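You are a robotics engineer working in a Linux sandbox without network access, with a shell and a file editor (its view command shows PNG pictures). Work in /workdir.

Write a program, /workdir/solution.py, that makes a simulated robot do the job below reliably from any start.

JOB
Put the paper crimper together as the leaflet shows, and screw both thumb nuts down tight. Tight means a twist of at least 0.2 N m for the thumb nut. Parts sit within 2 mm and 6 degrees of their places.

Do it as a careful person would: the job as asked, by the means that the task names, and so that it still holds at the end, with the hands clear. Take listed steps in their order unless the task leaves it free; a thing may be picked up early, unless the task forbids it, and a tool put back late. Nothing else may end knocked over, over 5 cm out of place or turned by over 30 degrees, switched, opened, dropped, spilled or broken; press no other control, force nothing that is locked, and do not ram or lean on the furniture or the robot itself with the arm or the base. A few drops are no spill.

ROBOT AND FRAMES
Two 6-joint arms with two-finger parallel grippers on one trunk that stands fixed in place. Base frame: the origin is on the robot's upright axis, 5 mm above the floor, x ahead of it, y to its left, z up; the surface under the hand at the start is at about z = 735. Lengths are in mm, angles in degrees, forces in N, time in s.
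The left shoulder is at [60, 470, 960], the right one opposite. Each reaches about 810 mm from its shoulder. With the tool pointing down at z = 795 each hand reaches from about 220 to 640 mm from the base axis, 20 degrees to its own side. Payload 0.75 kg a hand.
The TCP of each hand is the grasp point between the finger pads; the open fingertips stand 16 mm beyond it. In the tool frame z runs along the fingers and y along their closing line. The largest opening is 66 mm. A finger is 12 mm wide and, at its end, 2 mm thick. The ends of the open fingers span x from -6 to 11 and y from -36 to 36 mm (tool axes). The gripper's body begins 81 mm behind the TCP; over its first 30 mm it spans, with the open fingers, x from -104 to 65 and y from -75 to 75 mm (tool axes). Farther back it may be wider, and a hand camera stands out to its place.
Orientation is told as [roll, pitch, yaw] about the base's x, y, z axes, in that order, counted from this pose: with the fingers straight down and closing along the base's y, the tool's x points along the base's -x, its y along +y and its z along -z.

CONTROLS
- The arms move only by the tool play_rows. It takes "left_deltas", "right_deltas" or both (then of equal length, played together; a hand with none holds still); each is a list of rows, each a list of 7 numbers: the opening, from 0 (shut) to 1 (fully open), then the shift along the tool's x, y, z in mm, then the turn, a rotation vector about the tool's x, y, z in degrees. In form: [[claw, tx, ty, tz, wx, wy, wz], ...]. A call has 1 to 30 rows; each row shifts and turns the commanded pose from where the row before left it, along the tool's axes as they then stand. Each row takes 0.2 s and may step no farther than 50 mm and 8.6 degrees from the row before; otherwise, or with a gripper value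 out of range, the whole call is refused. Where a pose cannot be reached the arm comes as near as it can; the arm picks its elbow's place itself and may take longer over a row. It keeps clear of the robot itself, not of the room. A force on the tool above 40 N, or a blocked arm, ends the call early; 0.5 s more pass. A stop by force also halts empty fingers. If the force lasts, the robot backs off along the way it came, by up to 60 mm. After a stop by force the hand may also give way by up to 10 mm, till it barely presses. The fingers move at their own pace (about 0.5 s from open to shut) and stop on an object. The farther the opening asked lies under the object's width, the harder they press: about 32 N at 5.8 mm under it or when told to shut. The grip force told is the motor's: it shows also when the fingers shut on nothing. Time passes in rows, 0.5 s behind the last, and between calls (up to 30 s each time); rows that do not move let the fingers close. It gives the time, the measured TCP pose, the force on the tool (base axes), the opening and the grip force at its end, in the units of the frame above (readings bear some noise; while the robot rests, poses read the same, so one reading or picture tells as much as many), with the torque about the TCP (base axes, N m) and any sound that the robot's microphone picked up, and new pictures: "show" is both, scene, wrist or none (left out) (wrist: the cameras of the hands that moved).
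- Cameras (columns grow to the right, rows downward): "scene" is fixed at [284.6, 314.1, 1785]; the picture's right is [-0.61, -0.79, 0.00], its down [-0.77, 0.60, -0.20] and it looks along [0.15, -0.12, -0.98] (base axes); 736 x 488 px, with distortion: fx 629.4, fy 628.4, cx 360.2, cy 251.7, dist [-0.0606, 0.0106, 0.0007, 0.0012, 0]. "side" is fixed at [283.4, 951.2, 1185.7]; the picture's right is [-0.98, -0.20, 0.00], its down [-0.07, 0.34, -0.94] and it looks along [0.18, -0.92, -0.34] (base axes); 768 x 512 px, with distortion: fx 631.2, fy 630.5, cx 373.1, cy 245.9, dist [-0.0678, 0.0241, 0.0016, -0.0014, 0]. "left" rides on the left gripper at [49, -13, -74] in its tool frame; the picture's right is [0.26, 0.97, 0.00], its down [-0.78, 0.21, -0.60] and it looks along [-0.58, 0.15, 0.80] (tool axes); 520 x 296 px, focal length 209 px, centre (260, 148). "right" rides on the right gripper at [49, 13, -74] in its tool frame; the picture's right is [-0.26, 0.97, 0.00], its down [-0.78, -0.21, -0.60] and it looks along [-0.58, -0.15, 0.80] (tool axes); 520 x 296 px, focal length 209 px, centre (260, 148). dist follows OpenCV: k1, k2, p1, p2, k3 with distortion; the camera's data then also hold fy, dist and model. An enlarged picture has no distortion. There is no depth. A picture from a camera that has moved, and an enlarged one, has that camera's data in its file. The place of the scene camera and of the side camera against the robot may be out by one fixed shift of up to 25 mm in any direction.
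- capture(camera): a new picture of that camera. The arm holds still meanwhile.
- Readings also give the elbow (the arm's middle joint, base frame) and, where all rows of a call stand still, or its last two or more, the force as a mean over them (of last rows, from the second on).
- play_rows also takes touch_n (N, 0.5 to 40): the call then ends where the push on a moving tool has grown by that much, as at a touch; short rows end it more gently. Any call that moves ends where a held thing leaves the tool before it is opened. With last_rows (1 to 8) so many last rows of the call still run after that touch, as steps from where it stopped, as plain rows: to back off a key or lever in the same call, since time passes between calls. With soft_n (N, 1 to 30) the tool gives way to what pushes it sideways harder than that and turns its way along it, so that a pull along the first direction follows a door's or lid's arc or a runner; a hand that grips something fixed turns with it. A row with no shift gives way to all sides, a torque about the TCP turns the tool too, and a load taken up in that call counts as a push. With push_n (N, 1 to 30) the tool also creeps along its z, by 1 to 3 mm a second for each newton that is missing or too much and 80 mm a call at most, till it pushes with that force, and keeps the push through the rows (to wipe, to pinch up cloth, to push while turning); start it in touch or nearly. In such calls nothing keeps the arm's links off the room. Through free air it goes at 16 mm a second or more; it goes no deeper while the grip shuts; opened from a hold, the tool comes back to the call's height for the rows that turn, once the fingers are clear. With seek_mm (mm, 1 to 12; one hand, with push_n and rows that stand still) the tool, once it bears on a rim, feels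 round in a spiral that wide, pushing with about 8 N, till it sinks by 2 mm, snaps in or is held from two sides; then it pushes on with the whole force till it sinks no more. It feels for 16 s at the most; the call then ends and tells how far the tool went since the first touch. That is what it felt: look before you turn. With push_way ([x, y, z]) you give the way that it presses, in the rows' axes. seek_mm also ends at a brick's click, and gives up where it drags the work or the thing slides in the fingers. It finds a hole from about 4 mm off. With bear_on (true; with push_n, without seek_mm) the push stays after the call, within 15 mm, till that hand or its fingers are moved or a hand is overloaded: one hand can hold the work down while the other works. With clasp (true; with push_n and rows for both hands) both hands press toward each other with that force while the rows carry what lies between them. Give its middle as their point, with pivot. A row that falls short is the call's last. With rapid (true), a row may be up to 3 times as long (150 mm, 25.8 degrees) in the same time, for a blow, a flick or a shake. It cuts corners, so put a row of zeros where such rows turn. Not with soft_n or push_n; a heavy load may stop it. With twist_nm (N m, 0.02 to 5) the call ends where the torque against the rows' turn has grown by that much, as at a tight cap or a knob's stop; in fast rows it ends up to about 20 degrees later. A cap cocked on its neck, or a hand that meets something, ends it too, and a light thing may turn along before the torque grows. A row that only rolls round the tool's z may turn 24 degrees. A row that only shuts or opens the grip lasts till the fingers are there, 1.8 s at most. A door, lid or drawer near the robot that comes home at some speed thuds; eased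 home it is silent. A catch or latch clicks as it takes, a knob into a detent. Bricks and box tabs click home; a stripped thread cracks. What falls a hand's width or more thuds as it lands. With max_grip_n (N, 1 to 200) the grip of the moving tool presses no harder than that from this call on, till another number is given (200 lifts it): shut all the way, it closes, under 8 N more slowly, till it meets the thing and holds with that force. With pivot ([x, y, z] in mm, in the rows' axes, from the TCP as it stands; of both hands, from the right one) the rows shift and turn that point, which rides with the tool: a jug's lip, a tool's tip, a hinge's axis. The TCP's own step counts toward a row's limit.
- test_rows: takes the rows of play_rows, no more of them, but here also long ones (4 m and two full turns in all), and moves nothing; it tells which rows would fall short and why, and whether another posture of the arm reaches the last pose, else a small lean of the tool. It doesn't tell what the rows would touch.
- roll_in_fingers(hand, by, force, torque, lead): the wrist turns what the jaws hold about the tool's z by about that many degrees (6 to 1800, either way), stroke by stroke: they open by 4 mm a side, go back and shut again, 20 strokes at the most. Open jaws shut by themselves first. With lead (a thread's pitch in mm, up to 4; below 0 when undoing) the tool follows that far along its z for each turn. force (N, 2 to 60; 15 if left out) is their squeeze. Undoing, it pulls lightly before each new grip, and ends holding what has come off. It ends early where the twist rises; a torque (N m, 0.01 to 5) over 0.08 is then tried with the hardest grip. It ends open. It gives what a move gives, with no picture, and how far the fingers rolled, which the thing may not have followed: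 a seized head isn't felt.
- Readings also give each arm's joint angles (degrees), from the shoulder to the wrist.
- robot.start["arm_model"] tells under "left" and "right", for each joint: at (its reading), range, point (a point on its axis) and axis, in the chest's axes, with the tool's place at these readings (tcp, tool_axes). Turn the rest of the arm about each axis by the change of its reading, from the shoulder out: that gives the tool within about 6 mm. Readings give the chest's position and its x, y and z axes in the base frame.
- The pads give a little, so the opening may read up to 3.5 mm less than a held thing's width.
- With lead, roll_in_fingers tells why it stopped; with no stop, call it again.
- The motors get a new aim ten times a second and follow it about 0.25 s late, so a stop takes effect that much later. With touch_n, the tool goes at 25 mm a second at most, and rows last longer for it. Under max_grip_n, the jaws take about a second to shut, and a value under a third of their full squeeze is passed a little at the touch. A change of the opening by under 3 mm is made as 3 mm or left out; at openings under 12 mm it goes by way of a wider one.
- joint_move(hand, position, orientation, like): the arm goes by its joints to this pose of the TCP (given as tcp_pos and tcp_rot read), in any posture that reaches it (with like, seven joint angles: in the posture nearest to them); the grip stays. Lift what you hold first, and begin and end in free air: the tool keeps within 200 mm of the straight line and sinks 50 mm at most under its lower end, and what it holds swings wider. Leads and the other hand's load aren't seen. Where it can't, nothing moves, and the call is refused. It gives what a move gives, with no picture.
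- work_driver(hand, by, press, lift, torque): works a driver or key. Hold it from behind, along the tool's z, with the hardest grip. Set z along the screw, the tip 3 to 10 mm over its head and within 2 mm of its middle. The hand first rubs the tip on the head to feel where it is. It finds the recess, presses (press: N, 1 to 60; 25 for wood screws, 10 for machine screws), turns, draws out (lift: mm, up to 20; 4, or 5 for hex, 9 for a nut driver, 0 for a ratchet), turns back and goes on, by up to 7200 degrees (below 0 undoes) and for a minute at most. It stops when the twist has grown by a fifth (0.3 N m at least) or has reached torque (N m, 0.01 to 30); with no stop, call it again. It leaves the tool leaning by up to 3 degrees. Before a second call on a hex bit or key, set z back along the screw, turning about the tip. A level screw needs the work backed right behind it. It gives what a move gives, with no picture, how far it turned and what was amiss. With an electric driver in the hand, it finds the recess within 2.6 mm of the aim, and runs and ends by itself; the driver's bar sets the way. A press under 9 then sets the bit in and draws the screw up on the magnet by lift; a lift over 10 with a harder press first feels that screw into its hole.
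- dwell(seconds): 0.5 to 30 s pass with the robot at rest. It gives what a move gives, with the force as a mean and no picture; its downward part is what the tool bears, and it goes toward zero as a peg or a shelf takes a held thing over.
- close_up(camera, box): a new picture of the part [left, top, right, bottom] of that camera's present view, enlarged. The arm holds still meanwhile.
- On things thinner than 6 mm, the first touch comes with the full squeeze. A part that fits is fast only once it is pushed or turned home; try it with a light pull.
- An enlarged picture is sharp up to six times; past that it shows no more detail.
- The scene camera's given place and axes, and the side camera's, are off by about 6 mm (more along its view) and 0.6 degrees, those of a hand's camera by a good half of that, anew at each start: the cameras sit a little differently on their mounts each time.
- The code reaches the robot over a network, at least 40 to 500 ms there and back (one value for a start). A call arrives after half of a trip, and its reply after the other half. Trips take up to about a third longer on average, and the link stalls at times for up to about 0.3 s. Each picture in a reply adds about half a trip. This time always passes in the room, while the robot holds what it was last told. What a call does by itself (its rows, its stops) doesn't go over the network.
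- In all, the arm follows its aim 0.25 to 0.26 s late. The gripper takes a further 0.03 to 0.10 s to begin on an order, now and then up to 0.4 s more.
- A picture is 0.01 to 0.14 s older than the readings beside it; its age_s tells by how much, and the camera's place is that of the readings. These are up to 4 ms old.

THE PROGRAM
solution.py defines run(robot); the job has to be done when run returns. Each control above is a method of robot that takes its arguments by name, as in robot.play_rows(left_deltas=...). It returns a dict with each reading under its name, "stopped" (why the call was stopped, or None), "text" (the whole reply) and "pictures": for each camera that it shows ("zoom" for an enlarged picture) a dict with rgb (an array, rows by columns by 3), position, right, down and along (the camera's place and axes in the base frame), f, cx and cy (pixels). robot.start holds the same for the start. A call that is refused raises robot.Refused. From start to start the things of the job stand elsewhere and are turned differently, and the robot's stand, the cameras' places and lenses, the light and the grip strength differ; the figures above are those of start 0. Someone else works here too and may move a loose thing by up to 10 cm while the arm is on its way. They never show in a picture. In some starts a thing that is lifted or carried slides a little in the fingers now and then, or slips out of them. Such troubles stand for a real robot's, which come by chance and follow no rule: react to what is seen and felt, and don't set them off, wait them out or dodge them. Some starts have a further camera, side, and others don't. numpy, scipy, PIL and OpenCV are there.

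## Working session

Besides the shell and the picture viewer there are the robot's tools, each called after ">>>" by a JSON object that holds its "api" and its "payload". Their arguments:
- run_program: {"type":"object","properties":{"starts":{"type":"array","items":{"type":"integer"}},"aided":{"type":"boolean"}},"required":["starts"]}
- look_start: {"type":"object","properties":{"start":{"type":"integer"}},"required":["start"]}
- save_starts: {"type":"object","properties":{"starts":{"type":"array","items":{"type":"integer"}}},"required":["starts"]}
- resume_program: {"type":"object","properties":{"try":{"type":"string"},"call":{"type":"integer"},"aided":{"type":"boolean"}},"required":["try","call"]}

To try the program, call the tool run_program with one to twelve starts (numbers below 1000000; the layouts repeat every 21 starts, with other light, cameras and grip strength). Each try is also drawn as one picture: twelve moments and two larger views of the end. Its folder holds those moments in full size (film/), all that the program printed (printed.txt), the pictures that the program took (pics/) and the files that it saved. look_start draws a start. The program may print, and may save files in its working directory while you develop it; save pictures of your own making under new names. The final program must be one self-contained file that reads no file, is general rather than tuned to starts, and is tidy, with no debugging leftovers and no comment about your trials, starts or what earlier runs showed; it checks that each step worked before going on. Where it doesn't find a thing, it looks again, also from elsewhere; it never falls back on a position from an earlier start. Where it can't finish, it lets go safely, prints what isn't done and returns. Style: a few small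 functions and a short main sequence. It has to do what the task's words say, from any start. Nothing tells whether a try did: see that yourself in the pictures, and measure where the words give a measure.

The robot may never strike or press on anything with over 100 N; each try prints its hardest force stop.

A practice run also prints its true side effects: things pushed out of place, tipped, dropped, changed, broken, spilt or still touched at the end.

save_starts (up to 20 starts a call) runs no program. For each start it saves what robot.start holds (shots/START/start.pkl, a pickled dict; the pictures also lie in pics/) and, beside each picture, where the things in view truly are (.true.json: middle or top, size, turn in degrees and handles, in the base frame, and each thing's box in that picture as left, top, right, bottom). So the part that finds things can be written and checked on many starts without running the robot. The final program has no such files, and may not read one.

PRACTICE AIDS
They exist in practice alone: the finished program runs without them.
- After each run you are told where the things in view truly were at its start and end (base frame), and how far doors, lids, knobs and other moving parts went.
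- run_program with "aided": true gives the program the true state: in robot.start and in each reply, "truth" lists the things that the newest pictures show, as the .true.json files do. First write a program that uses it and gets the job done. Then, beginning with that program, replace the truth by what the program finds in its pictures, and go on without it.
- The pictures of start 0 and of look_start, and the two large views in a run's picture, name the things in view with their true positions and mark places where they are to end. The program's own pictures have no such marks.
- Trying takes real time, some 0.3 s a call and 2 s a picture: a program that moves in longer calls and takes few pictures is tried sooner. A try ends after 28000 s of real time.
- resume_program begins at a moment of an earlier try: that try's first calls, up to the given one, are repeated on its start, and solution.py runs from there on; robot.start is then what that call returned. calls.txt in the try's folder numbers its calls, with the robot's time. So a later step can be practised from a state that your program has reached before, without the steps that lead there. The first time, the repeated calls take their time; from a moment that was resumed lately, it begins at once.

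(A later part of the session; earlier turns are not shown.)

```bash
cd /workdir && ls . src dev runs && wc -l src/*.py
```

```text
.:
__pycache__
ana0.py
build.py
dev
mont.py
pics
runs
shots
solution.py
src
src_old
start0
v

dev:
__pycache__
base0.py
brd.py
cal.py
col.py
dims.py
dims2.py
ed.py
eye.py
fing.py
hooks.py
hooks2.py
kin.py
lag.py
lay.py
lib.py
noise.py
offline.py
plantest.py
plot.py
plot1.py
show.py

runs:
002_start0
003_start0
004_start0
005_start0
006_start0
007_start0
008_start0
008_start11
008_start3
009_start11
009_start26
009_start29
009_start3
010_start0
010_start3
011_start3
012_start3
013_start3
014_start11
014_start3
015_start0
015_start1
015_start6
015_start8

src:
a_geometry.py
b_shapes.py
c_models.py
d_vision.py
e_arm.py
f_kinds.py
g_cell.py
h_travel.py
i_plan.py
z_main.py
   78 src/a_geometry.py
  100 src/b_shapes.py
   75 src/c_models.py
  143 src/d_vision.py
  114 src/e_arm.py
   75 src/f_kinds.py
  102 src/g_cell.py
  135 src/h_travel.py
  123 src/i_plan.py
   11 src/z_main.py
  956 total
```

```bash
cd /workdir && cat src/a_geometry.py src/b_shapes.py src/c_models.py src/d_vision.py
```

```text
"""Assemble the paper crimper: two rollers, two bearing blocks, the top plate and two thumb nuts.

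Every part is located by fitting the edges of its model to enlarged pictures. The hand camera sees
the held part and its place together, so the arm's own errors drop out of the alignment.
Poses are 4 x 4 matrices in mm; angles are in degrees.
"""
from dataclasses import dataclass
from itertools import product

import cv2
import numpy as np
from numpy.linalg import inv, norm
from scipy.optimize import least_squares
from scipy.spatial import ConvexHull
from scipy.spatial.transform import Rotation


# ---------------------------------------------------------------- poses

DOWN = np.diag([-1.0, 1.0, -1.0, 1.0])
UP = np.array([0.0, 0.0, 1.0])


def shift(x=0.0, y=0.0, z=0.0):
    pose = np.eye(4)
    pose[:3, 3] = x, y, z
    return pose


def turn(x=0.0, y=0.0, z=0.0):
    pose = np.eye(4)
    pose[:3, :3] = cv2.Rodrigues(np.radians([x, y, z]))[0]
    return pose


def from_step(step):
    return shift(*step[:3]) @ turn(*step[3:])


def to_step(pose):
    return np.r_[pose[:3, 3], Rotation.from_matrix(pose[:3, :3]).as_rotvec(degrees=True)]


def apply(pose, points):
    return np.asarray(points, float) @ pose[:3, :3].T + pose[:3, 3]


def unit(vectors):
    return vectors / np.maximum(norm(vectors, axis=-1, keepdims=True), 1e-9)


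def angle(a, b):
    return np.degrees(np.arccos(np.clip(unit(a) @ unit(b), -1, 1)))


def heading(vector):
    return np.degrees(np.arctan2(vector[1], vector[0]))


def swing(a, b):
    """The shortest turn that takes direction a to direction b."""
    return turn(*unit(np.cross(a, b) + 1e-9) * angle(a, b))


def placed(pose, position):
    return shift(*position - pose[:3, 3]) @ pose


def levelled(pose):
    return shift(*pose[:3, 3]) @ turn(z=heading(pose[:, 0]))


def between(start, end, share):
    return start @ from_step(share * to_step(inv(start) @ end))


class Trouble(Exception):
    """A step did not work."""
# ---------------------------------------------------------------- shapes

def box(xs, ys, zs):
    return np.array(list(product(xs, ys, zs)), float)


def ring(radius, z, x=0.0, y=0.0, sides=32):
    around = np.arange(sides) * 2 * np.pi / sides
    return np.c_[x + radius * np.cos(around), y + radius * np.sin(around), np.full(sides, z)]


def lathe(profile, x=0.0, y=0.0):
    """A round body about z, from (radius, z) pairs."""
    return np.vstack([ring(radius, z, x, y) for radius, z in profile])


def spindle(profile):
    """A round body about x, from (radius, x) pairs."""
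    return lathe(profile)[:, [2, 0, 1]]


class Shape:
    """A union of convex bodies, with sample points on its edges (up to a top) and on the rims of its holes."""

    def __init__(self, bodies, spacing, rims=(), top=np.inf, rough=0.12):
        self.rough = rough
        hulls = [ConvexHull(body) for body in bodies]
        self.bodies = [hull.points[hull.vertices] for hull in hulls]
        self.planes = [np.unique(hull.equations.round(5), axis=0) for hull in hulls]
        self.corners = np.vstack(self.bodies)
        edges = [edge for hull in hulls for edge in self.hull_edges(hull)]
        edges += [(a, b, face, face) for rim, face in rims for a, b in zip(rim, np.roll(rim, 1, 0))]
        samples, carry = [], spacing / 2
        for a, b, one, other in edges:
            length = norm(b - a)
            samples += [(a + (b - a) * s / length, (b - a) / length, one, other)
                        for s in np.arange(carry, length, spacing)]
            carry = (carry - length) % spacing
        points, tangents, one, other = np.array(samples, float).transpose(1, 0, 2)
        bend = (one * other).sum(1)
        beside = [self.depth(points + 0.2 * unit(a - b) + 0.02 * b) > 0 for a, b in ((one, other), (other, one))]
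        flush = [self.depth(points + 0.2 * a - 0.02 * b) > 0 for a, b in ((one, other), (other, one))]
        covered = self.depth(points + 0.1 * (one + other)) > 0
        real = ~(beside[0] & beside[1]) & (covered | ~(flush[0] | flush[1])) & (points[:, 2] < top)
        self.points, self.tangents = points[real], tangents[real]
        self.faces = np.stack([one, other])[:, real]
        self.sharp = ((bend < 0.8) | (bend > 0.99999))[real]
        probes = np.vstack([self.corners, points])
        self.probes = probes[np.unique((probes / (6 * spacing)).round(), axis=0, return_index=True)[1]]
        self.bounds = self.corners.min(0), self.corners.max(0)

    @staticmethod
    def hull_edges(hull):
        for face, (corners, neighbours) in enumerate(zip(hull.simplices, hull.neighbors)):
            for k, other in enumerate(neighbours):
                normals = hull.equations[[face, other], :3]
                if face < other and normals[0] @ normals[1] < 0.9999:
                    yield *hull.points[np.delete(corners, k)], *normals

    def depth(self, points):
        """How deep points lie inside; outside, about minus their distance."""
        return np.max([-(points @ p[:, :3].T + p[:, 3]).max(-1) for p in self.planes], axis=0)

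    def hides(self, points, eye):
        """Whether the shape stands between each of the points and the eye."""
        hidden = np.zeros(len(points), bool)
        for planes in self.planes:
            near, far = points @ planes[:, :3].T + planes[:, 3], planes[:, :3] @ eye + planes[:, 3]
            cut = near / (near - far + 1e-12)
            enter = np.where(near > far, cut, 0).max(1, initial=0)
            hidden |= enter < np.where(near < far, cut, 1).min(1, initial=1)
        return hidden

    def edges_seen(self, eye):
        """Points and tangents of the edges that show from the eye."""
        front = ((eye - self.points) * self.faces).sum(-1) > 0
        index = np.flatnonzero((front[0] != front[1]) | (front[0] & self.sharp))
        outward = (self.faces[:, index] * np.where(front[:, index], 1, -0.5)[..., None]).sum(0)
        index = index[~self.hides(self.points[index] + 0.1 * outward, eye)]
        return self.points[index], self.tangents[index]


def gap(these, those, far=15.0):
    """About the least distance between two lists of (shape, pose), or far."""
    least = far
    for pair in product(these, those):
        for (shape, pose), (other, other_pose) in (pair, pair[::-1]):
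            probes = apply(inv(pose) @ other_pose, other.probes)
            near = ((probes > shape.bounds[0] - least) & (probes < shape.bounds[1] + least)).all(1)
            if near.any():
                least = min(least, -shape.depth(probes[near]).max())
    return least


def lowest(shape, pose):
    return apply(pose, shape.corners)[:, 2].min()


def standing(shape, pose, level):
    return shift(z=level - lowest(shape, pose)) @ pose
# ---------------------------------------------------------------- the parts and the gripper

POST_TOP = 98.0
STUDS = [(40.0, 19.0), (-40.0, -19.0)]
TIP = np.array([3.15, 0.0, 16.0])
FULL_OPENING = 66.0


def frame_shape():
    bodies = [np.vstack([lathe([(12, 0.7), (12, 16.6), (10.8, 17.9)], x, y)
                         for x, y in product((-67.8, 67.8), (-42.8, 42.8))])]
    for x, y in STUDS:
        xs = (x - 6, x + 6)
        bodies += [np.vstack([box(xs, (5.33 * s, 28 * s), (17.9, 94)), box(xs, (7.3 * s, 28 * s), [POST_TOP])])
                   for s in (-1, 1)]
        bodies += [box(xs, (-5.33, 5.33), (17.9, 42)),
                   lathe([(3, POST_TOP), (3, 116.8), (1.8, 118)], x, y),
                   lathe([(2.85, POST_TOP), (2.85, 102.8), (2, 104)], x, -y)]
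    return Shape(bodies, 1.0)


def roller_shape(knob):
    bodies = [spindle([(14.5, -30), (14.5, 30)])]
    for s in (-1, 1):
        bodies += [spindle([(6.4, 30 * s), (6.4, 32.3 * s), (5.35, 33.3 * s)]),
                   spindle([(5, 33.3 * s), (5, 54.5 if knob and s > 0 else 50 * s)])]
    return Shape(bodies + knob * [spindle([(19.3, 54.5), (20.8, 56), (20.8, 69.2), (19.3, 70.7)])], 1.0,
                 rough=0.5)


def block_shape():
    web = np.vstack([box((-6.4, 6.4), (-5, 5), (-6.7, 8)), box((-6.4, 6.4), (-4, 4), [-8])])
    flanges = [np.vstack([box((6.4 * s, 9.83 * s), (-11, 11), (-2.5, 8)), box((7.55 * s, 9.83 * s), (-11, 11), [-4.9])])
               for s in (-1, 1)]
    return Shape([web] + flanges, 0.5)


def plate_shape():
    rims = [(ring(3.35, 4 * s, x, y), UP * s) for x, y, s in product((-40, 40), (-19, 19), (-1, 1))]
    return Shape([box((-55, 55), (-27, 27), (-4, 4))], 0.8, rims)


def nut_shape():
    bodies = [lathe([(11.7, 8), (12.8, 7), (12.8, -0.9), (11.7, -1.9)]), lathe([(6.9, -1.9), (6.9, -7.8)])]
    return Shape(bodies, 0.5, [(ring(3.16, 8), UP), (ring(3.16, -7.8), -UP)], rough=0.25)


def board_shape():
    bodies = [box((-135, 135), (-110, 110), (0, 8)), box((-104, -24), (-89, -59), (4, 20))]
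    for x, y in product((-110, -30), (59, -6)):
        bodies += [box((x - 4, x + 4), (y + low, y + high), (4, top))
                   for low, high, top in ((-15, -9, 39), (-9, 9, 27), (9, 15, 39))]
    return Shape(bodies, 1.0, top=8.1)


def finger_shape(side):
    waist = box((-16.8, 15.6), (4.2, 22.1), [-25])
    wedge = np.vstack([box((-1.8, 8.1), (0, 2.07), [16]), waist])
    knuckle = np.vstack([waist, box((-25, 25), (6, 28), [-40]), box((-25, 29), (7, 28), [-50]),
                         box((-20, 22), (9, 28), [-65])])
    return Shape([wedge * (1, side, 1), knuckle * (1, side, 1)], 0.5)


FRAME, BLOCK, PLATE, NUT = frame_shape(), block_shape(), plate_shape(), nut_shape()
DRIVE_ROLLER, UPPER_ROLLER = roller_shape(knob=True), roller_shape(knob=False)
BOARD = board_shape()
LEAFLET = Shape([np.vstack([box((-210, 210), (0, 193), [0]), box((-210, 210), [193], [265])])], 3.0)
PEDESTAL = Shape([box((-100, 195), (-700, 700), (600, 840))], 8.0)
FINGERS = {side: finger_shape(side) for side in (-1, 1)}
HAND_BODY = Shape([box((-32, 32), (-77, 77), (-115, -62)), box((-36, 36), (-46, 46), (-235, -115)),
                   box((-112, -32), (-30, 30), (-140, -75)), box((32, 70), (-30, 30), (-100, -64))], 1.5)


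def fingers(tool, opening):
    return [(shape, tool @ shift(y=side * opening / 2)) for side, shape in FINGERS.items()]
# ---------------------------------------------------------------- pictures and edge fitting

class View:
    """A picture without distortion and the pose of its camera."""

    def __init__(self, picture, pose):
        self.rgb, self.pose, self.f = picture["rgb"], pose, picture["f"]
        self.centre = np.array([picture["cx"], picture["cy"]]) - 0.5
        self.size = np.array(self.rgb.shape[1::-1])
        self.slopes = {}

    def project(self, points):
        local = apply(inv(self.pose), points)
        return self.centre + self.f * local[..., :2] / np.maximum(local[..., 2:], 1.0)

    def ray(self, pixel):
        return self.pose[:3, :3] @ np.r_[(pixel - self.centre) / self.f, 1.0]

    def on_level(self, pixel, z):
        ray = self.ray(pixel)
        return self.pose[:3, 3] + ray * (z - self.pose[2, 3]) / ray[2]

    def contains(self, pixels, margin=3):
        return ((pixels > margin) & (pixels < self.size - 1 - margin)).all(-1)

    def contrast(self, pixels, normals, blur):
        """The relative change of colour across the normals at rows of pixels."""
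        if blur not in self.slopes:
            smooth = cv2.GaussianBlur(self.rgb.astype(np.float32), (0, 0), blur)
            level = cv2.GaussianBlur(smooth, (0, 0), 4 * blur + 4) + 25
            self.slopes[blur] = [cv2.Sobel(smooth, -1, *order) * (0.3 * (blur + 0.5)) / level
                                 for order in ((1, 0), (0, 1))]
        gx, gy = (cv2.remap(g, pixels.astype(np.float32), None, cv2.INTER_LINEAR) for g in self.slopes[blur])
        nx, ny = normals.T[:, :, None, None].astype(np.float32)
        return np.maximum(norm(gx * nx + gy * ny, axis=-1) - norm(gx * ny - gy * nx, axis=-1), 0)


def outline(view, shape, pose, blockers=(), most=500):
    """The shape's visible edge points, with their pixels and their normals in the picture."""
    eye = view.pose[:3, 3]
    points, tangents = shape.edges_seen(apply(inv(pose), eye))
    world = apply(pose, points)
    pixels = view.project(world)
    keep = view.contains(pixels)
    for other, other_pose in blockers:
        keep[keep] = ~other.hides(apply(inv(other_pose), world[keep]), apply(inv(other_pose), eye))
    index = np.flatnonzero(keep)
    index = index[np.linspace(0, len(index) - 1, min(most, len(index))).astype(int)]
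    along = unit(view.project(apply(pose, points[index] + 0.1 * tangents[index])) - pixels[index])
    return points[index], pixels[index], along[:, ::-1] * (1, -1)


def nearest_edges(view, pixels, normals, reach):
    """For each pixel, the offset along its normal to the likeliest edge, and that edge's weight."""
    blur = 0.8 if reach < 8 else 1.6
    offsets = np.linspace(-reach - 1, reach + 1, 2 * int((reach + 1) / (0.6 * blur)) + 1)
    profile = view.contrast(pixels[:, None] + offsets[:, None] * normals[:, None], normals, blur)
    before, peak, after = profile[:, :-2], profile[:, 1:-1], profile[:, 2:]
    weight = peak ** 2 / (peak ** 2 + 0.05 ** 2) * ((peak >= before) & (peak > after))
    best = np.arange(len(pixels)), (weight * peak ** 0.3 * np.exp(-(offsets[1:-1] / reach) ** 2)).argmax(1)
    between = (after - before)[best] / (2 * (2 * peak - before - after)[best] + 1e-9)
    return offsets[1:-1][best[1]] + np.clip(between, -0.5, 0.5) * (offsets[1] - offsets[0]), weight[best]


def edge_terms(view, shape, pose, blockers, reach):
    """Linear equations for a small step of the pose that brings its edges onto those of the picture."""
    points, pixels, normals = outline(view, shape, pose, blockers)
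    if len(points) < 8:
        return np.zeros((0, 6)), np.zeros(0), np.zeros(0)
    relative = inv(view.pose) @ pose
    local = apply(relative, points)
    pull = np.c_[normals, -(normals * local[:, :2]).sum(1) / local[:, 2]] * view.f / local[:, 2:]
    pull = pull @ relative[:3, :3]
    return np.c_[pull, np.radians(np.cross(points, pull))], *nearest_edges(view, pixels, normals, reach)


def fit(view, shape, guess, blockers=(), reaches=(12, 8, 5, 3, 2, 2), slack=(10, 10)):
    """Refine a pose that may be off by slack (mm, degrees). Gives it with the share of its edges found."""
    pose, score = guess, 0.0
    prior = np.diag(1.0 / np.repeat(slack, 3) ** 2)
    grain = max(1.0, shape.rough * view.f / norm((guess - view.pose)[:3, 3]))
    for reach in np.add(reaches, 2 * grain - 2):
        slope, offset, weight = edge_terms(view, shape, pose, blockers, reach)
        if len(offset) < 20:
            return guess, 0.0
        step, drift = np.zeros(6), to_step(inv(guess) @ pose)
        for spread in reach * np.array([0.8, 0.5, 0.35, 0.25, 0.25]):
            trust = weight / (1 + ((offset - slope @ step) / spread) ** 2) ** 2 / (2 * reach) ** 2
            step = np.linalg.solve(slope.T * trust @ slope + prior, slope.T * trust @ offset - prior @ drift)
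        pose = pose @ from_step(step)
        score = np.mean(weight * np.exp(-((offset - slope @ step) / grain) ** 2 / 2))
    return pose, score


def slide(view, shape, pose, span, blockers=(), level=True):
    """Shift a pose by span mm at most, on its level or across the view, to where its edges match best."""
    points, pixels, normals = outline(view, shape, pose, blockers, most=120)
    if len(points) < 8:
        return pose, 0.0
    axes = np.eye(3)[:2] if level else view.pose[:3, :2].T
    rates = np.stack([view.project(apply(pose, points) + axis) - pixels for axis in axes], axis=1)
    scale = norm(rates, axis=2).mean(0).max()
    line = np.linspace(-span, span, 2 * int(min(span * scale / 2.5, 20)) + 3)
    moves = np.array(list(product(line, line)))
    contrast = view.contrast(pixels[:, None] + moves @ rates, normals, 1.6 if span * scale < 60 else 3.0)
    match = (contrast / (contrast + 0.08)).mean(0)
    return shift(*moves[match.argmax()] @ axes) @ pose, match.max()


def best(scored, count=1):
    return sorted(scored, key=lambda item: -item[1])[:count]


def match(view, shape, guesses, span, blockers=(), slack=(10, 10)):
    """The best fit from several rough poses."""
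    rough = best((slide(view, shape, guess, span, blockers) for guess in guesses), 3 + len(guesses) // 12)
    return best(fit(view, shape, pose, blockers, (16, 12, 8, 5, 3, 2, 2), slack) for pose, _ in rough)[0]


class Camera:
    """A fixed camera, or one that rides on an arm."""

    def __init__(self, robot, name, arm=None):
        self.robot, self.name, self.arm, self.plain = robot, name, arm, robot.start["pictures"][name]
        pose = shift(*self.plain["position"])
        axes = np.c_[self.plain["right"], self.plain["down"], self.plain["along"]]
        pose[:3, :3] = Rotation.from_matrix(axes).as_matrix()
        self.mount = inv(arm.tool) @ pose if arm else pose

    @property
    def pose(self):
        return self.arm.tool @ self.mount if self.arm else self.mount

    def look(self, points, margin=0.0):
        """An enlarged picture of the points, with margin mm around them."""
        whole = View(self.plain, self.pose)
        around = box((-margin, margin), (-margin, margin), [0]) @ whole.pose[:3, :3].T
        pixels = whole.project(np.reshape(points, (-1, 1, 3)) + around)
        low, high = (np.clip(edge(pixels, axis=(0, 1)), 0, whole.size) for edge in (np.min, np.max))
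        size = whole.size * max(*(high - low) / whole.size, 1 / 6)
        corner = np.clip((low + high - size) / 2, 0, whole.size - size)
        reply = self.robot.close_up(camera=self.name, box=np.r_[corner, corner + size].round().astype(int).tolist())
        return View(reply["pictures"]["zoom"], whole.pose)
```

```bash
cd /workdir && cat src/e_arm.py src/f_kinds.py src/g_cell.py
```

```text
# ---------------------------------------------------------------- the arms

UPPER_ARM, FOREARM, HAND = np.array([59.6, 0.0, 300.0]), 300.0, 199.7
JOINT_RANGE = np.array([(-170, 170), (-60, 68), (32, 165), (-120, 120), (11, 120), (-165, 165)])


class Arm:
    """One arm. Its poses are true ones: the measured errors of its joints are taken out of the readings."""

    def __init__(self, robot, name):
        model = robot.start["arm_model"][name]
        self.robot, self.name, self.side = robot, name, model["axis"][0][2]
        self.shoulder = np.add(robot.start["chest position"], model["point"][1])
        self.errors, self.trim, self.claw = np.zeros(8), np.zeros(6), 1.0
        self.note(robot.start)
        self.command = self.joints
        self.camera = Camera(robot, name, self)
        self.load, self.hold = None, None

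    def note(self, reply):
        pose = shift(*reply[self.name + "_tcp_pos"])
        pose[:3, :3] = Rotation.from_euler("xyz", reply[self.name + "_tcp_rot"], degrees=True).as_matrix()
        self.joints = self.solve(pose @ DOWN)
        self.opening = reply[self.name + "_width"]
        return reply

    def chain(self, q):
        return (shift(*self.shoulder) @ turn(z=q[0]) @ turn(y=q[1]) @ shift(*UPPER_ARM) @ turn(y=q[2])
                @ shift(z=FOREARM) @ turn(z=q[3]) @ turn(y=q[4]) @ turn(z=q[5]) @ shift(z=HAND))

    def wrist(self, pose):
        """Where the wrist is, from the shoulder."""
        return pose[:3, 3] - HAND * pose[:3, 2] - self.shoulder

    def solve(self, pose):
        wrist = self.wrist(pose)
        upper, reach, crook = norm(UPPER_ARM), norm(wrist), angle(UPPER_ARM, UP)
        bend, lift = np.degrees(np.arccos(np.clip(
            [(reach ** 2 - upper ** 2 - FOREARM ** 2) / (2 * upper * FOREARM),
             (reach ** 2 + upper ** 2 - FOREARM ** 2) / (2 * upper * reach)], -1, 1)))
        q = [heading(wrist), angle(wrist, UP) - lift - crook, bend + crook]
        rest = (turn(z=q[0]) @ turn(y=q[1] + q[2]))[:3, :3].T @ pose[:3, :3]
        return np.array(q + [heading(rest[:, 2]), angle(rest[:, 2], UP), heading(rest[2] * (-1, 1, 0))])

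    def pose_at(self, q):
        return self.chain(q + self.errors[:6]) @ turn(*self.errors[6:])

    def joints_for(self, pose):
        return self.solve(pose @ turn(*-self.errors[6:])) - self.errors[:6]

    @property
    def tool(self):
        return self.pose_at(self.joints)

    def reaches(self, pose):
        if norm(self.wrist(pose)) > norm(UPPER_ARM) + FOREARM:
            return False
        q = self.joints_for(pose)
        return (q > JOINT_RANGE[:, 0]).all() and (q < JOINT_RANGE[:, 1]).all()

    def lag(self, q, sense):
        """How far weight and friction leave the joints from their command as they turn one way, or stand."""
        out = norm(self.wrist(self.chain(q))[:2])
        sag = np.array([0.02, 0.0038 * out - 0.4, 0.45, 0.03, 0.05, 0.0])
        return sag + self.trim - sense * np.array([0.13, 0.0013 * out + 0.5, 0.5, 0.16, 0.25, 0.15])

    def guess_command(self):
        """After a call that shifted the command by itself."""
        self.command = self.joints - self.lag(self.joints, 0)

    def play(self, commands, **options):
        """Step the command through joint angles."""
        for first in range(0, len(commands), 30):
            poses = [self.chain(q) for q in [self.command] + commands[first:first + 30]]
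            rows = [[self.claw, *to_step(inv(a) @ b).round(6).tolist()] for a, b in zip(poses, poses[1:])]
            reply = self.note(self.robot.play_rows(**{self.name + "_deltas": rows}, **options))
            self.command = commands[first + len(rows) - 1]
            if reply["stopped"] or "out of reach" in reply["text"]:
                self.guess_command()
                raise Trouble(f"the {self.name} arm stopped: {reply['stopped'] or 'out of reach'}")

    def line(self, *goals, pace=14.0):
        """Move straight from pose to pose, by about pace mm a row, each joint led by its lag."""
        path = [self.joints]
        for start, goal in zip((self.tool, *goals), goals):
            step = to_step(inv(start) @ goal)
            shares = np.linspace(0, np.pi / 2, int(max(norm(step[:3]) / pace, norm(step[3:]) / 4)) + 4)[1:]
            path += [self.joints_for(between(start, goal, share)) for share in np.sin(shares)]
        senses = np.clip(np.diff(path, axis=0) / 0.02, -1, 1)
        commands = [q - self.lag(q, sense) for q, sense in zip(path, [0.7 * senses[0], *senses])]
        self.play(commands + commands[-1:])

    def come_again(self, goal):
        """Small steps stick in the joints, so back off and come down afresh, learning from the miss."""
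        self.line(shift(z=6) @ goal, goal)
        self.trim = np.clip(self.trim + 0.4 * (self.joints - self.joints_for(goal)), -1, 1)

    def jump(self, goal):
        """Go through free air by the joints; this also sets the command afresh."""
        q = self.joints_for(goal)
        pose = self.chain(q) @ DOWN
        like = np.insert(q * (self.side, 1, 1, self.side, 1, self.side), 2, 0)
        self.note(self.robot.joint_move(
            hand=self.name, position=pose[:3, 3].tolist(), like=like.tolist(),
            orientation=Rotation.from_matrix(pose[:3, :3]).as_euler("xyz", degrees=True).tolist()))
        self.command, self.trim = q, np.zeros(6)
        if norm(to_step(inv(goal) @ self.tool)) > 45:
            self.guess_command()
            raise Trouble(f"the {self.name} arm stopped on its way")

    def grip(self, opening):
        """Move the fingers, with the arm pressing on nothing."""
        self.claw = float(np.clip(opening / FULL_OPENING, 0, 1))
        self.play([self.joints - self.lag(self.joints, 0)] * 5)
# ---------------------------------------------------------------- how things look, lie and are held

@dataclass(eq=False)
class Grip:
    hold: np.ndarray        # the part's pose in the tool
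    width: float
    cost: float
    final: bool             # good enough to put the part in its place with


@dataclass(eq=False)
class Kind:
    name: str
    shape: Shape
    tint: tuple             # least and most of log(red / green) and log(blue / green), against the bench
    patch: tuple            # length, width and height above the table of what shows that tint from above
    rests: list             # the ways it may lie, from the middle of that patch
    grips: list = ()
    twins: list = ()        # turns that leave it fit for its place
    entry: float = 0.0      # its height above its place where it may first catch on the frame
    sides: list = ()        # directions in it that may point up half way through turning it over


def holding(attitude, lean, depth, point=(0, 0, 0), x=TIP[0]):
    """The hold with a point of the part depth mm behind the fingertips, the tool leaning about its closing line."""
    return shift(x, 0, TIP[2] - depth) @ turn(y=lean) @ DOWN @ attitude @ inv(shift(*point))


def roller_grips(middle):
    return [Grip(holding(turn(z=end) @ turn(x=spin), lean, 7, (middle, 0, 0), 1), 29, 0, lean == 0 and end == 0)
            for end, spin, lean in product((0, 180), range(-40, 41, 5), range(-45, 46, 5))]


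def block_grips():
    grips = []
    for yaw, lean, depth in product(range(0, 360, 15), range(-180, 180, 5), (0, 2)):
        askew = abs(yaw % 180 - 90)
        width = np.ptp(apply(turn(z=yaw), BLOCK.corners)[:, 1])
        if askew == 0 or depth and abs(lean) < 70:
            grips.append(Grip(holding(turn(z=yaw), lean, depth, (0, 0, 2.5)), width,
                              4 * (askew > 0) + min(askew, 90 - askew) / 15 + (depth == 0), askew == 0 and abs(lean) <= 20))
    return grips + [Grip(holding(turn(x=side), lean, 2), 16, 2, False)
                    for side, lean in product((-90, 90), range(-180, 180, 5))]


def plate_grips():
    return [Grip(holding(turn(z=end), lean, depth), 54, (6 - depth) / 2, 25 <= lean <= 35)
            for end, lean, depth in product((0, 180), range(-45, 46, 5), (6, 3, 0))]


def nut_grips():
    return [Grip(holding(turn(z=yaw), lean, 3 if lean else 5.5, (0, 0, 3), TIP[0] if lean else 1), 25.6, 0, lean == 0)
            for yaw, lean in product(range(0, 360, 15), range(-180, 180, 5))]


def spun(attitudes, step, end=360):
    return [turn(z=yaw) @ attitude for attitude in attitudes for yaw in range(0, end, step)]


LEVEL, TEAL = np.eye(4), (-3, -0.2, -0.3, 0.5)
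ROLLS = [turn(x=spin) for spin in range(-60, 61, 5)]
A_LEAFLET = Kind("leaflet", LEAFLET, (), (), [])
A_FRAME = Kind("frame", FRAME, TEAL, (160, 110, 25), [LEVEL])
A_BOARD = Kind("parts board", BOARD, (0.19, 0.6, -0.37, -0.08), (270, 220, 8), [LEVEL])
A_DRIVE_ROLLER = Kind("drive roller", DRIVE_ROLLER, (0.7, 4, -0.6, 0.6), (18, 40, 35), spun([shift(x=-62.6)], 10),
                      roller_grips(5), ROLLS, POST_TOP - 47 + 6)
AN_UPPER_ROLLER = Kind("upper roller", UPPER_ROLLER, (0.05, 0.3, -0.03, 0.3), (60, 29, 32), [LEVEL],
                       roller_grips(0), spun(ROLLS, 180), POST_TOP - 77 + 6)
A_PLATE = Kind("top plate", PLATE, TEAL, (110, 54, 25), [LEVEL], plate_grips(), spun([LEVEL], 180), 20)
A_BLOCK = Kind("bearing block", BLOCK, (0.05, 0.19, -0.075, 0.05), (20, 20, 16),
               spun([LEVEL, turn(x=180)], 20, 180) + spun([turn(x=90), turn(y=90), turn(x=28), turn(y=28)], 20),
               block_grips(), spun([LEVEL], 180), 16, [(0, 1, 0), (0, -1, 0)])
A_NUT = Kind("thumb nut", NUT, (0.1, 0.75, -3, -0.38), (22, 22, 16),
             [LEVEL, turn(y=180)] + spun([turn(y=25), turn(y=54), turn(y=90), turn(y=155)], 24),
             nut_grips(), spun([LEVEL], 15), 12, ring(1, 0))
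# ---------------------------------------------------------------- what stands where

BENCH = np.dstack(np.meshgrid(np.arange(190.0, 780, 2), np.arange(-480.0, 540, 2), indexing="ij"))
LOOSE = [A_DRIVE_ROLLER, AN_UPPER_ROLLER, A_PLATE, A_NUT, A_NUT, A_BLOCK, A_BLOCK]
SEEN = 0.4


@dataclass(eq=False)
class Thing:
    kind: Kind
    pose: np.ndarray = None
    seat: np.ndarray = None     # its pose in the frame, once it is put in


class Cell:
    """The robot and what is known about the things before it."""

    def __init__(self, robot):
        self.robot, self.table, self.scene = robot, 735.0, Camera(robot, "scene")
        self.arms = self.left, self.right = Arm(robot, "left"), Arm(robot, "right")
        self.things = [Thing(kind) for kind in [A_LEAFLET, A_FRAME, A_BOARD] + LOOSE]
        self.leaflet, self.frame, self.board = self.things[:3]

    def loose(self, kind):
        return [thing for thing in self.things if thing.kind is kind and thing.seat is None]

    def solids(self, *but):
        return [(thing.kind.shape, thing.pose if thing.seat is None else self.frame.pose @ thing.seat)
                for thing in self.things if thing.pose is not None and thing not in but]

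    def blockers(self, arm, thing):
        """What may hide a thing from a hand's camera."""
        near = [(shape, pose) for shape, pose in self.solids(thing, arm.load, self.leaflet, self.board)
                if norm((pose - arm.tool)[:2, 3]) < 200]
        held = [(arm.load.kind.shape, arm.tool @ arm.hold)] if arm.load not in (None, thing) else []
        return fingers(arm.tool, arm.opening) + held + near

    def landed(self, thing, pose, way=UP, start=10.0):
        """The pose moved down along a way, from start mm higher, till it rests on something."""
        shape, way = thing.kind.shape, way / way[2]
        under = [] if thing in (self.frame, self.board) else self.solids(thing, self.leaflet)
        bottom = self.table - lowest(shape, pose)
        while start > bottom and (room := gap([(shape, shift(*start * way) @ pose)], under)) > -1.0:
            start -= max(room, 0.5)
        return shift(*(start + 1.0 if start > bottom else bottom) * way) @ pose

def tints(view, level, known):
    """The bench as from straight above: log(red / green) and log(blue / green) against its own colour."""
    pixels = view.project(np.insert(BENCH, 2, level, axis=2))
    rgb = view.rgb.copy()
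    for shape, pose in known:
        cv2.fillConvexPoly(rgb, cv2.convexHull(view.project(apply(pose, shape.corners)).round().astype(np.int32)), 0)
    colours = np.log(cv2.remap(rgb, pixels.astype(np.float32), None, cv2.INTER_LINEAR) + 8.0)
    seen = colours[view.contains(pixels)]
    colours -= np.median(seen[seen[:, 1] >= np.median(seen[:, 1])], axis=0)
    return (colours[..., ::2] - colours[..., 1:2]) * (colours.max(2, keepdims=True) > -1.6)


def patches(cell, view, kind):
    """Poses of the patches of a kind's colour and size that no known thing accounts for, likeliest first."""
    length, width, height = kind.patch
    tint = tints(view, cell.table + height, cell.solids(cell.board, None if kind.tint == TEAL else cell.frame))
    mask = ((tint > kind.tint[::2]) & (tint < kind.tint[1::2])).all(2).astype(np.float32)
    reach = int(np.hypot(length, width) / 4) + 7
    across = 2 * np.dstack(np.mgrid[-reach:reach + 1, -reach:reach + 1])
    yaws, answers = range(-180, 0, 6 if length != width else 180), []
    for yaw in yaws:
        outside = (abs(across @ turn(z=yaw)[:2, :2]) - (length / 2, width / 2)).max(2)
        inner, rim = outside <= 0, (outside > 2) & (outside < 12)
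        answers.append(cv2.filter2D(mask, -1, inner / inner.sum() - rim / rim.sum()))
    answer, turns = np.max(answers, axis=0), np.argmax(answers, axis=0)
    for _ in range(6):
        at = np.unravel_index(answer.argmax(), answer.shape)
        if answer[at] < 0.2:
            return
        yield shift(*BENCH[at], cell.table + height) @ turn(z=yaws[turns[at]])
        answer[norm(BENCH - BENCH[at], axis=2) < 0.4 * (length + width)] = 0


def recognise(cell, camera, thing, patch):
    """Look closely at a patch. Gives the pose that the thing has if it is there, and its score."""
    kind, way = thing.kind, camera.pose[:3, 3] - patch[:3, 3]
    guesses = [standing(kind.shape, patch @ rest, cell.table) for rest in kind.rests]
    if thing not in (cell.frame, cell.board):
        move = cell.landed(thing, patch @ kind.rests[0], way, 130) @ inv(patch @ kind.rests[0])
        guesses = [move @ patch @ rest for rest in kind.rests]
    view = camera.look([apply(guess, box(*zip(*kind.shape.bounds))) for guess in guesses], 15)
    pose, score = match(view, kind.shape, guesses, 5 + kind.patch[0] / 10, slack=(10, 8))
    return cell.landed(thing, levelled(pose) if angle(pose[:3, 2], UP) < 7 else pose, way, 20), score


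def search(cell, camera):
    """Look over the bench for the things whose places are not known."""
    view = camera.look(np.insert(BENCH[::20, ::20], 2, cell.table, axis=2), 100)
    if cell.leaflet.pose is None:
        guesses = [shift(BENCH.max() - 100, y, cell.table) @ turn(z=yaw) for y in (0, 160, 320) for yaw in range(-108, -70, 3)]
        cell.leaflet.pose = match(view, LEAFLET, guesses, 90, slack=(10, 1))[0]
    for kind in dict.fromkeys(thing.kind for thing in cell.things if thing.pose is None):
        missing = [thing for thing in cell.loose(kind) if thing.pose is None]
        for pose, score in best([recognise(cell, camera, missing[0], patch) for patch in patches(cell, view, kind)], 6):
            if missing and score > SEEN and gap([(kind.shape, pose)], cell.solids(cell.board, cell.leaflet)) > -4:
                missing.pop().pose = pose
```

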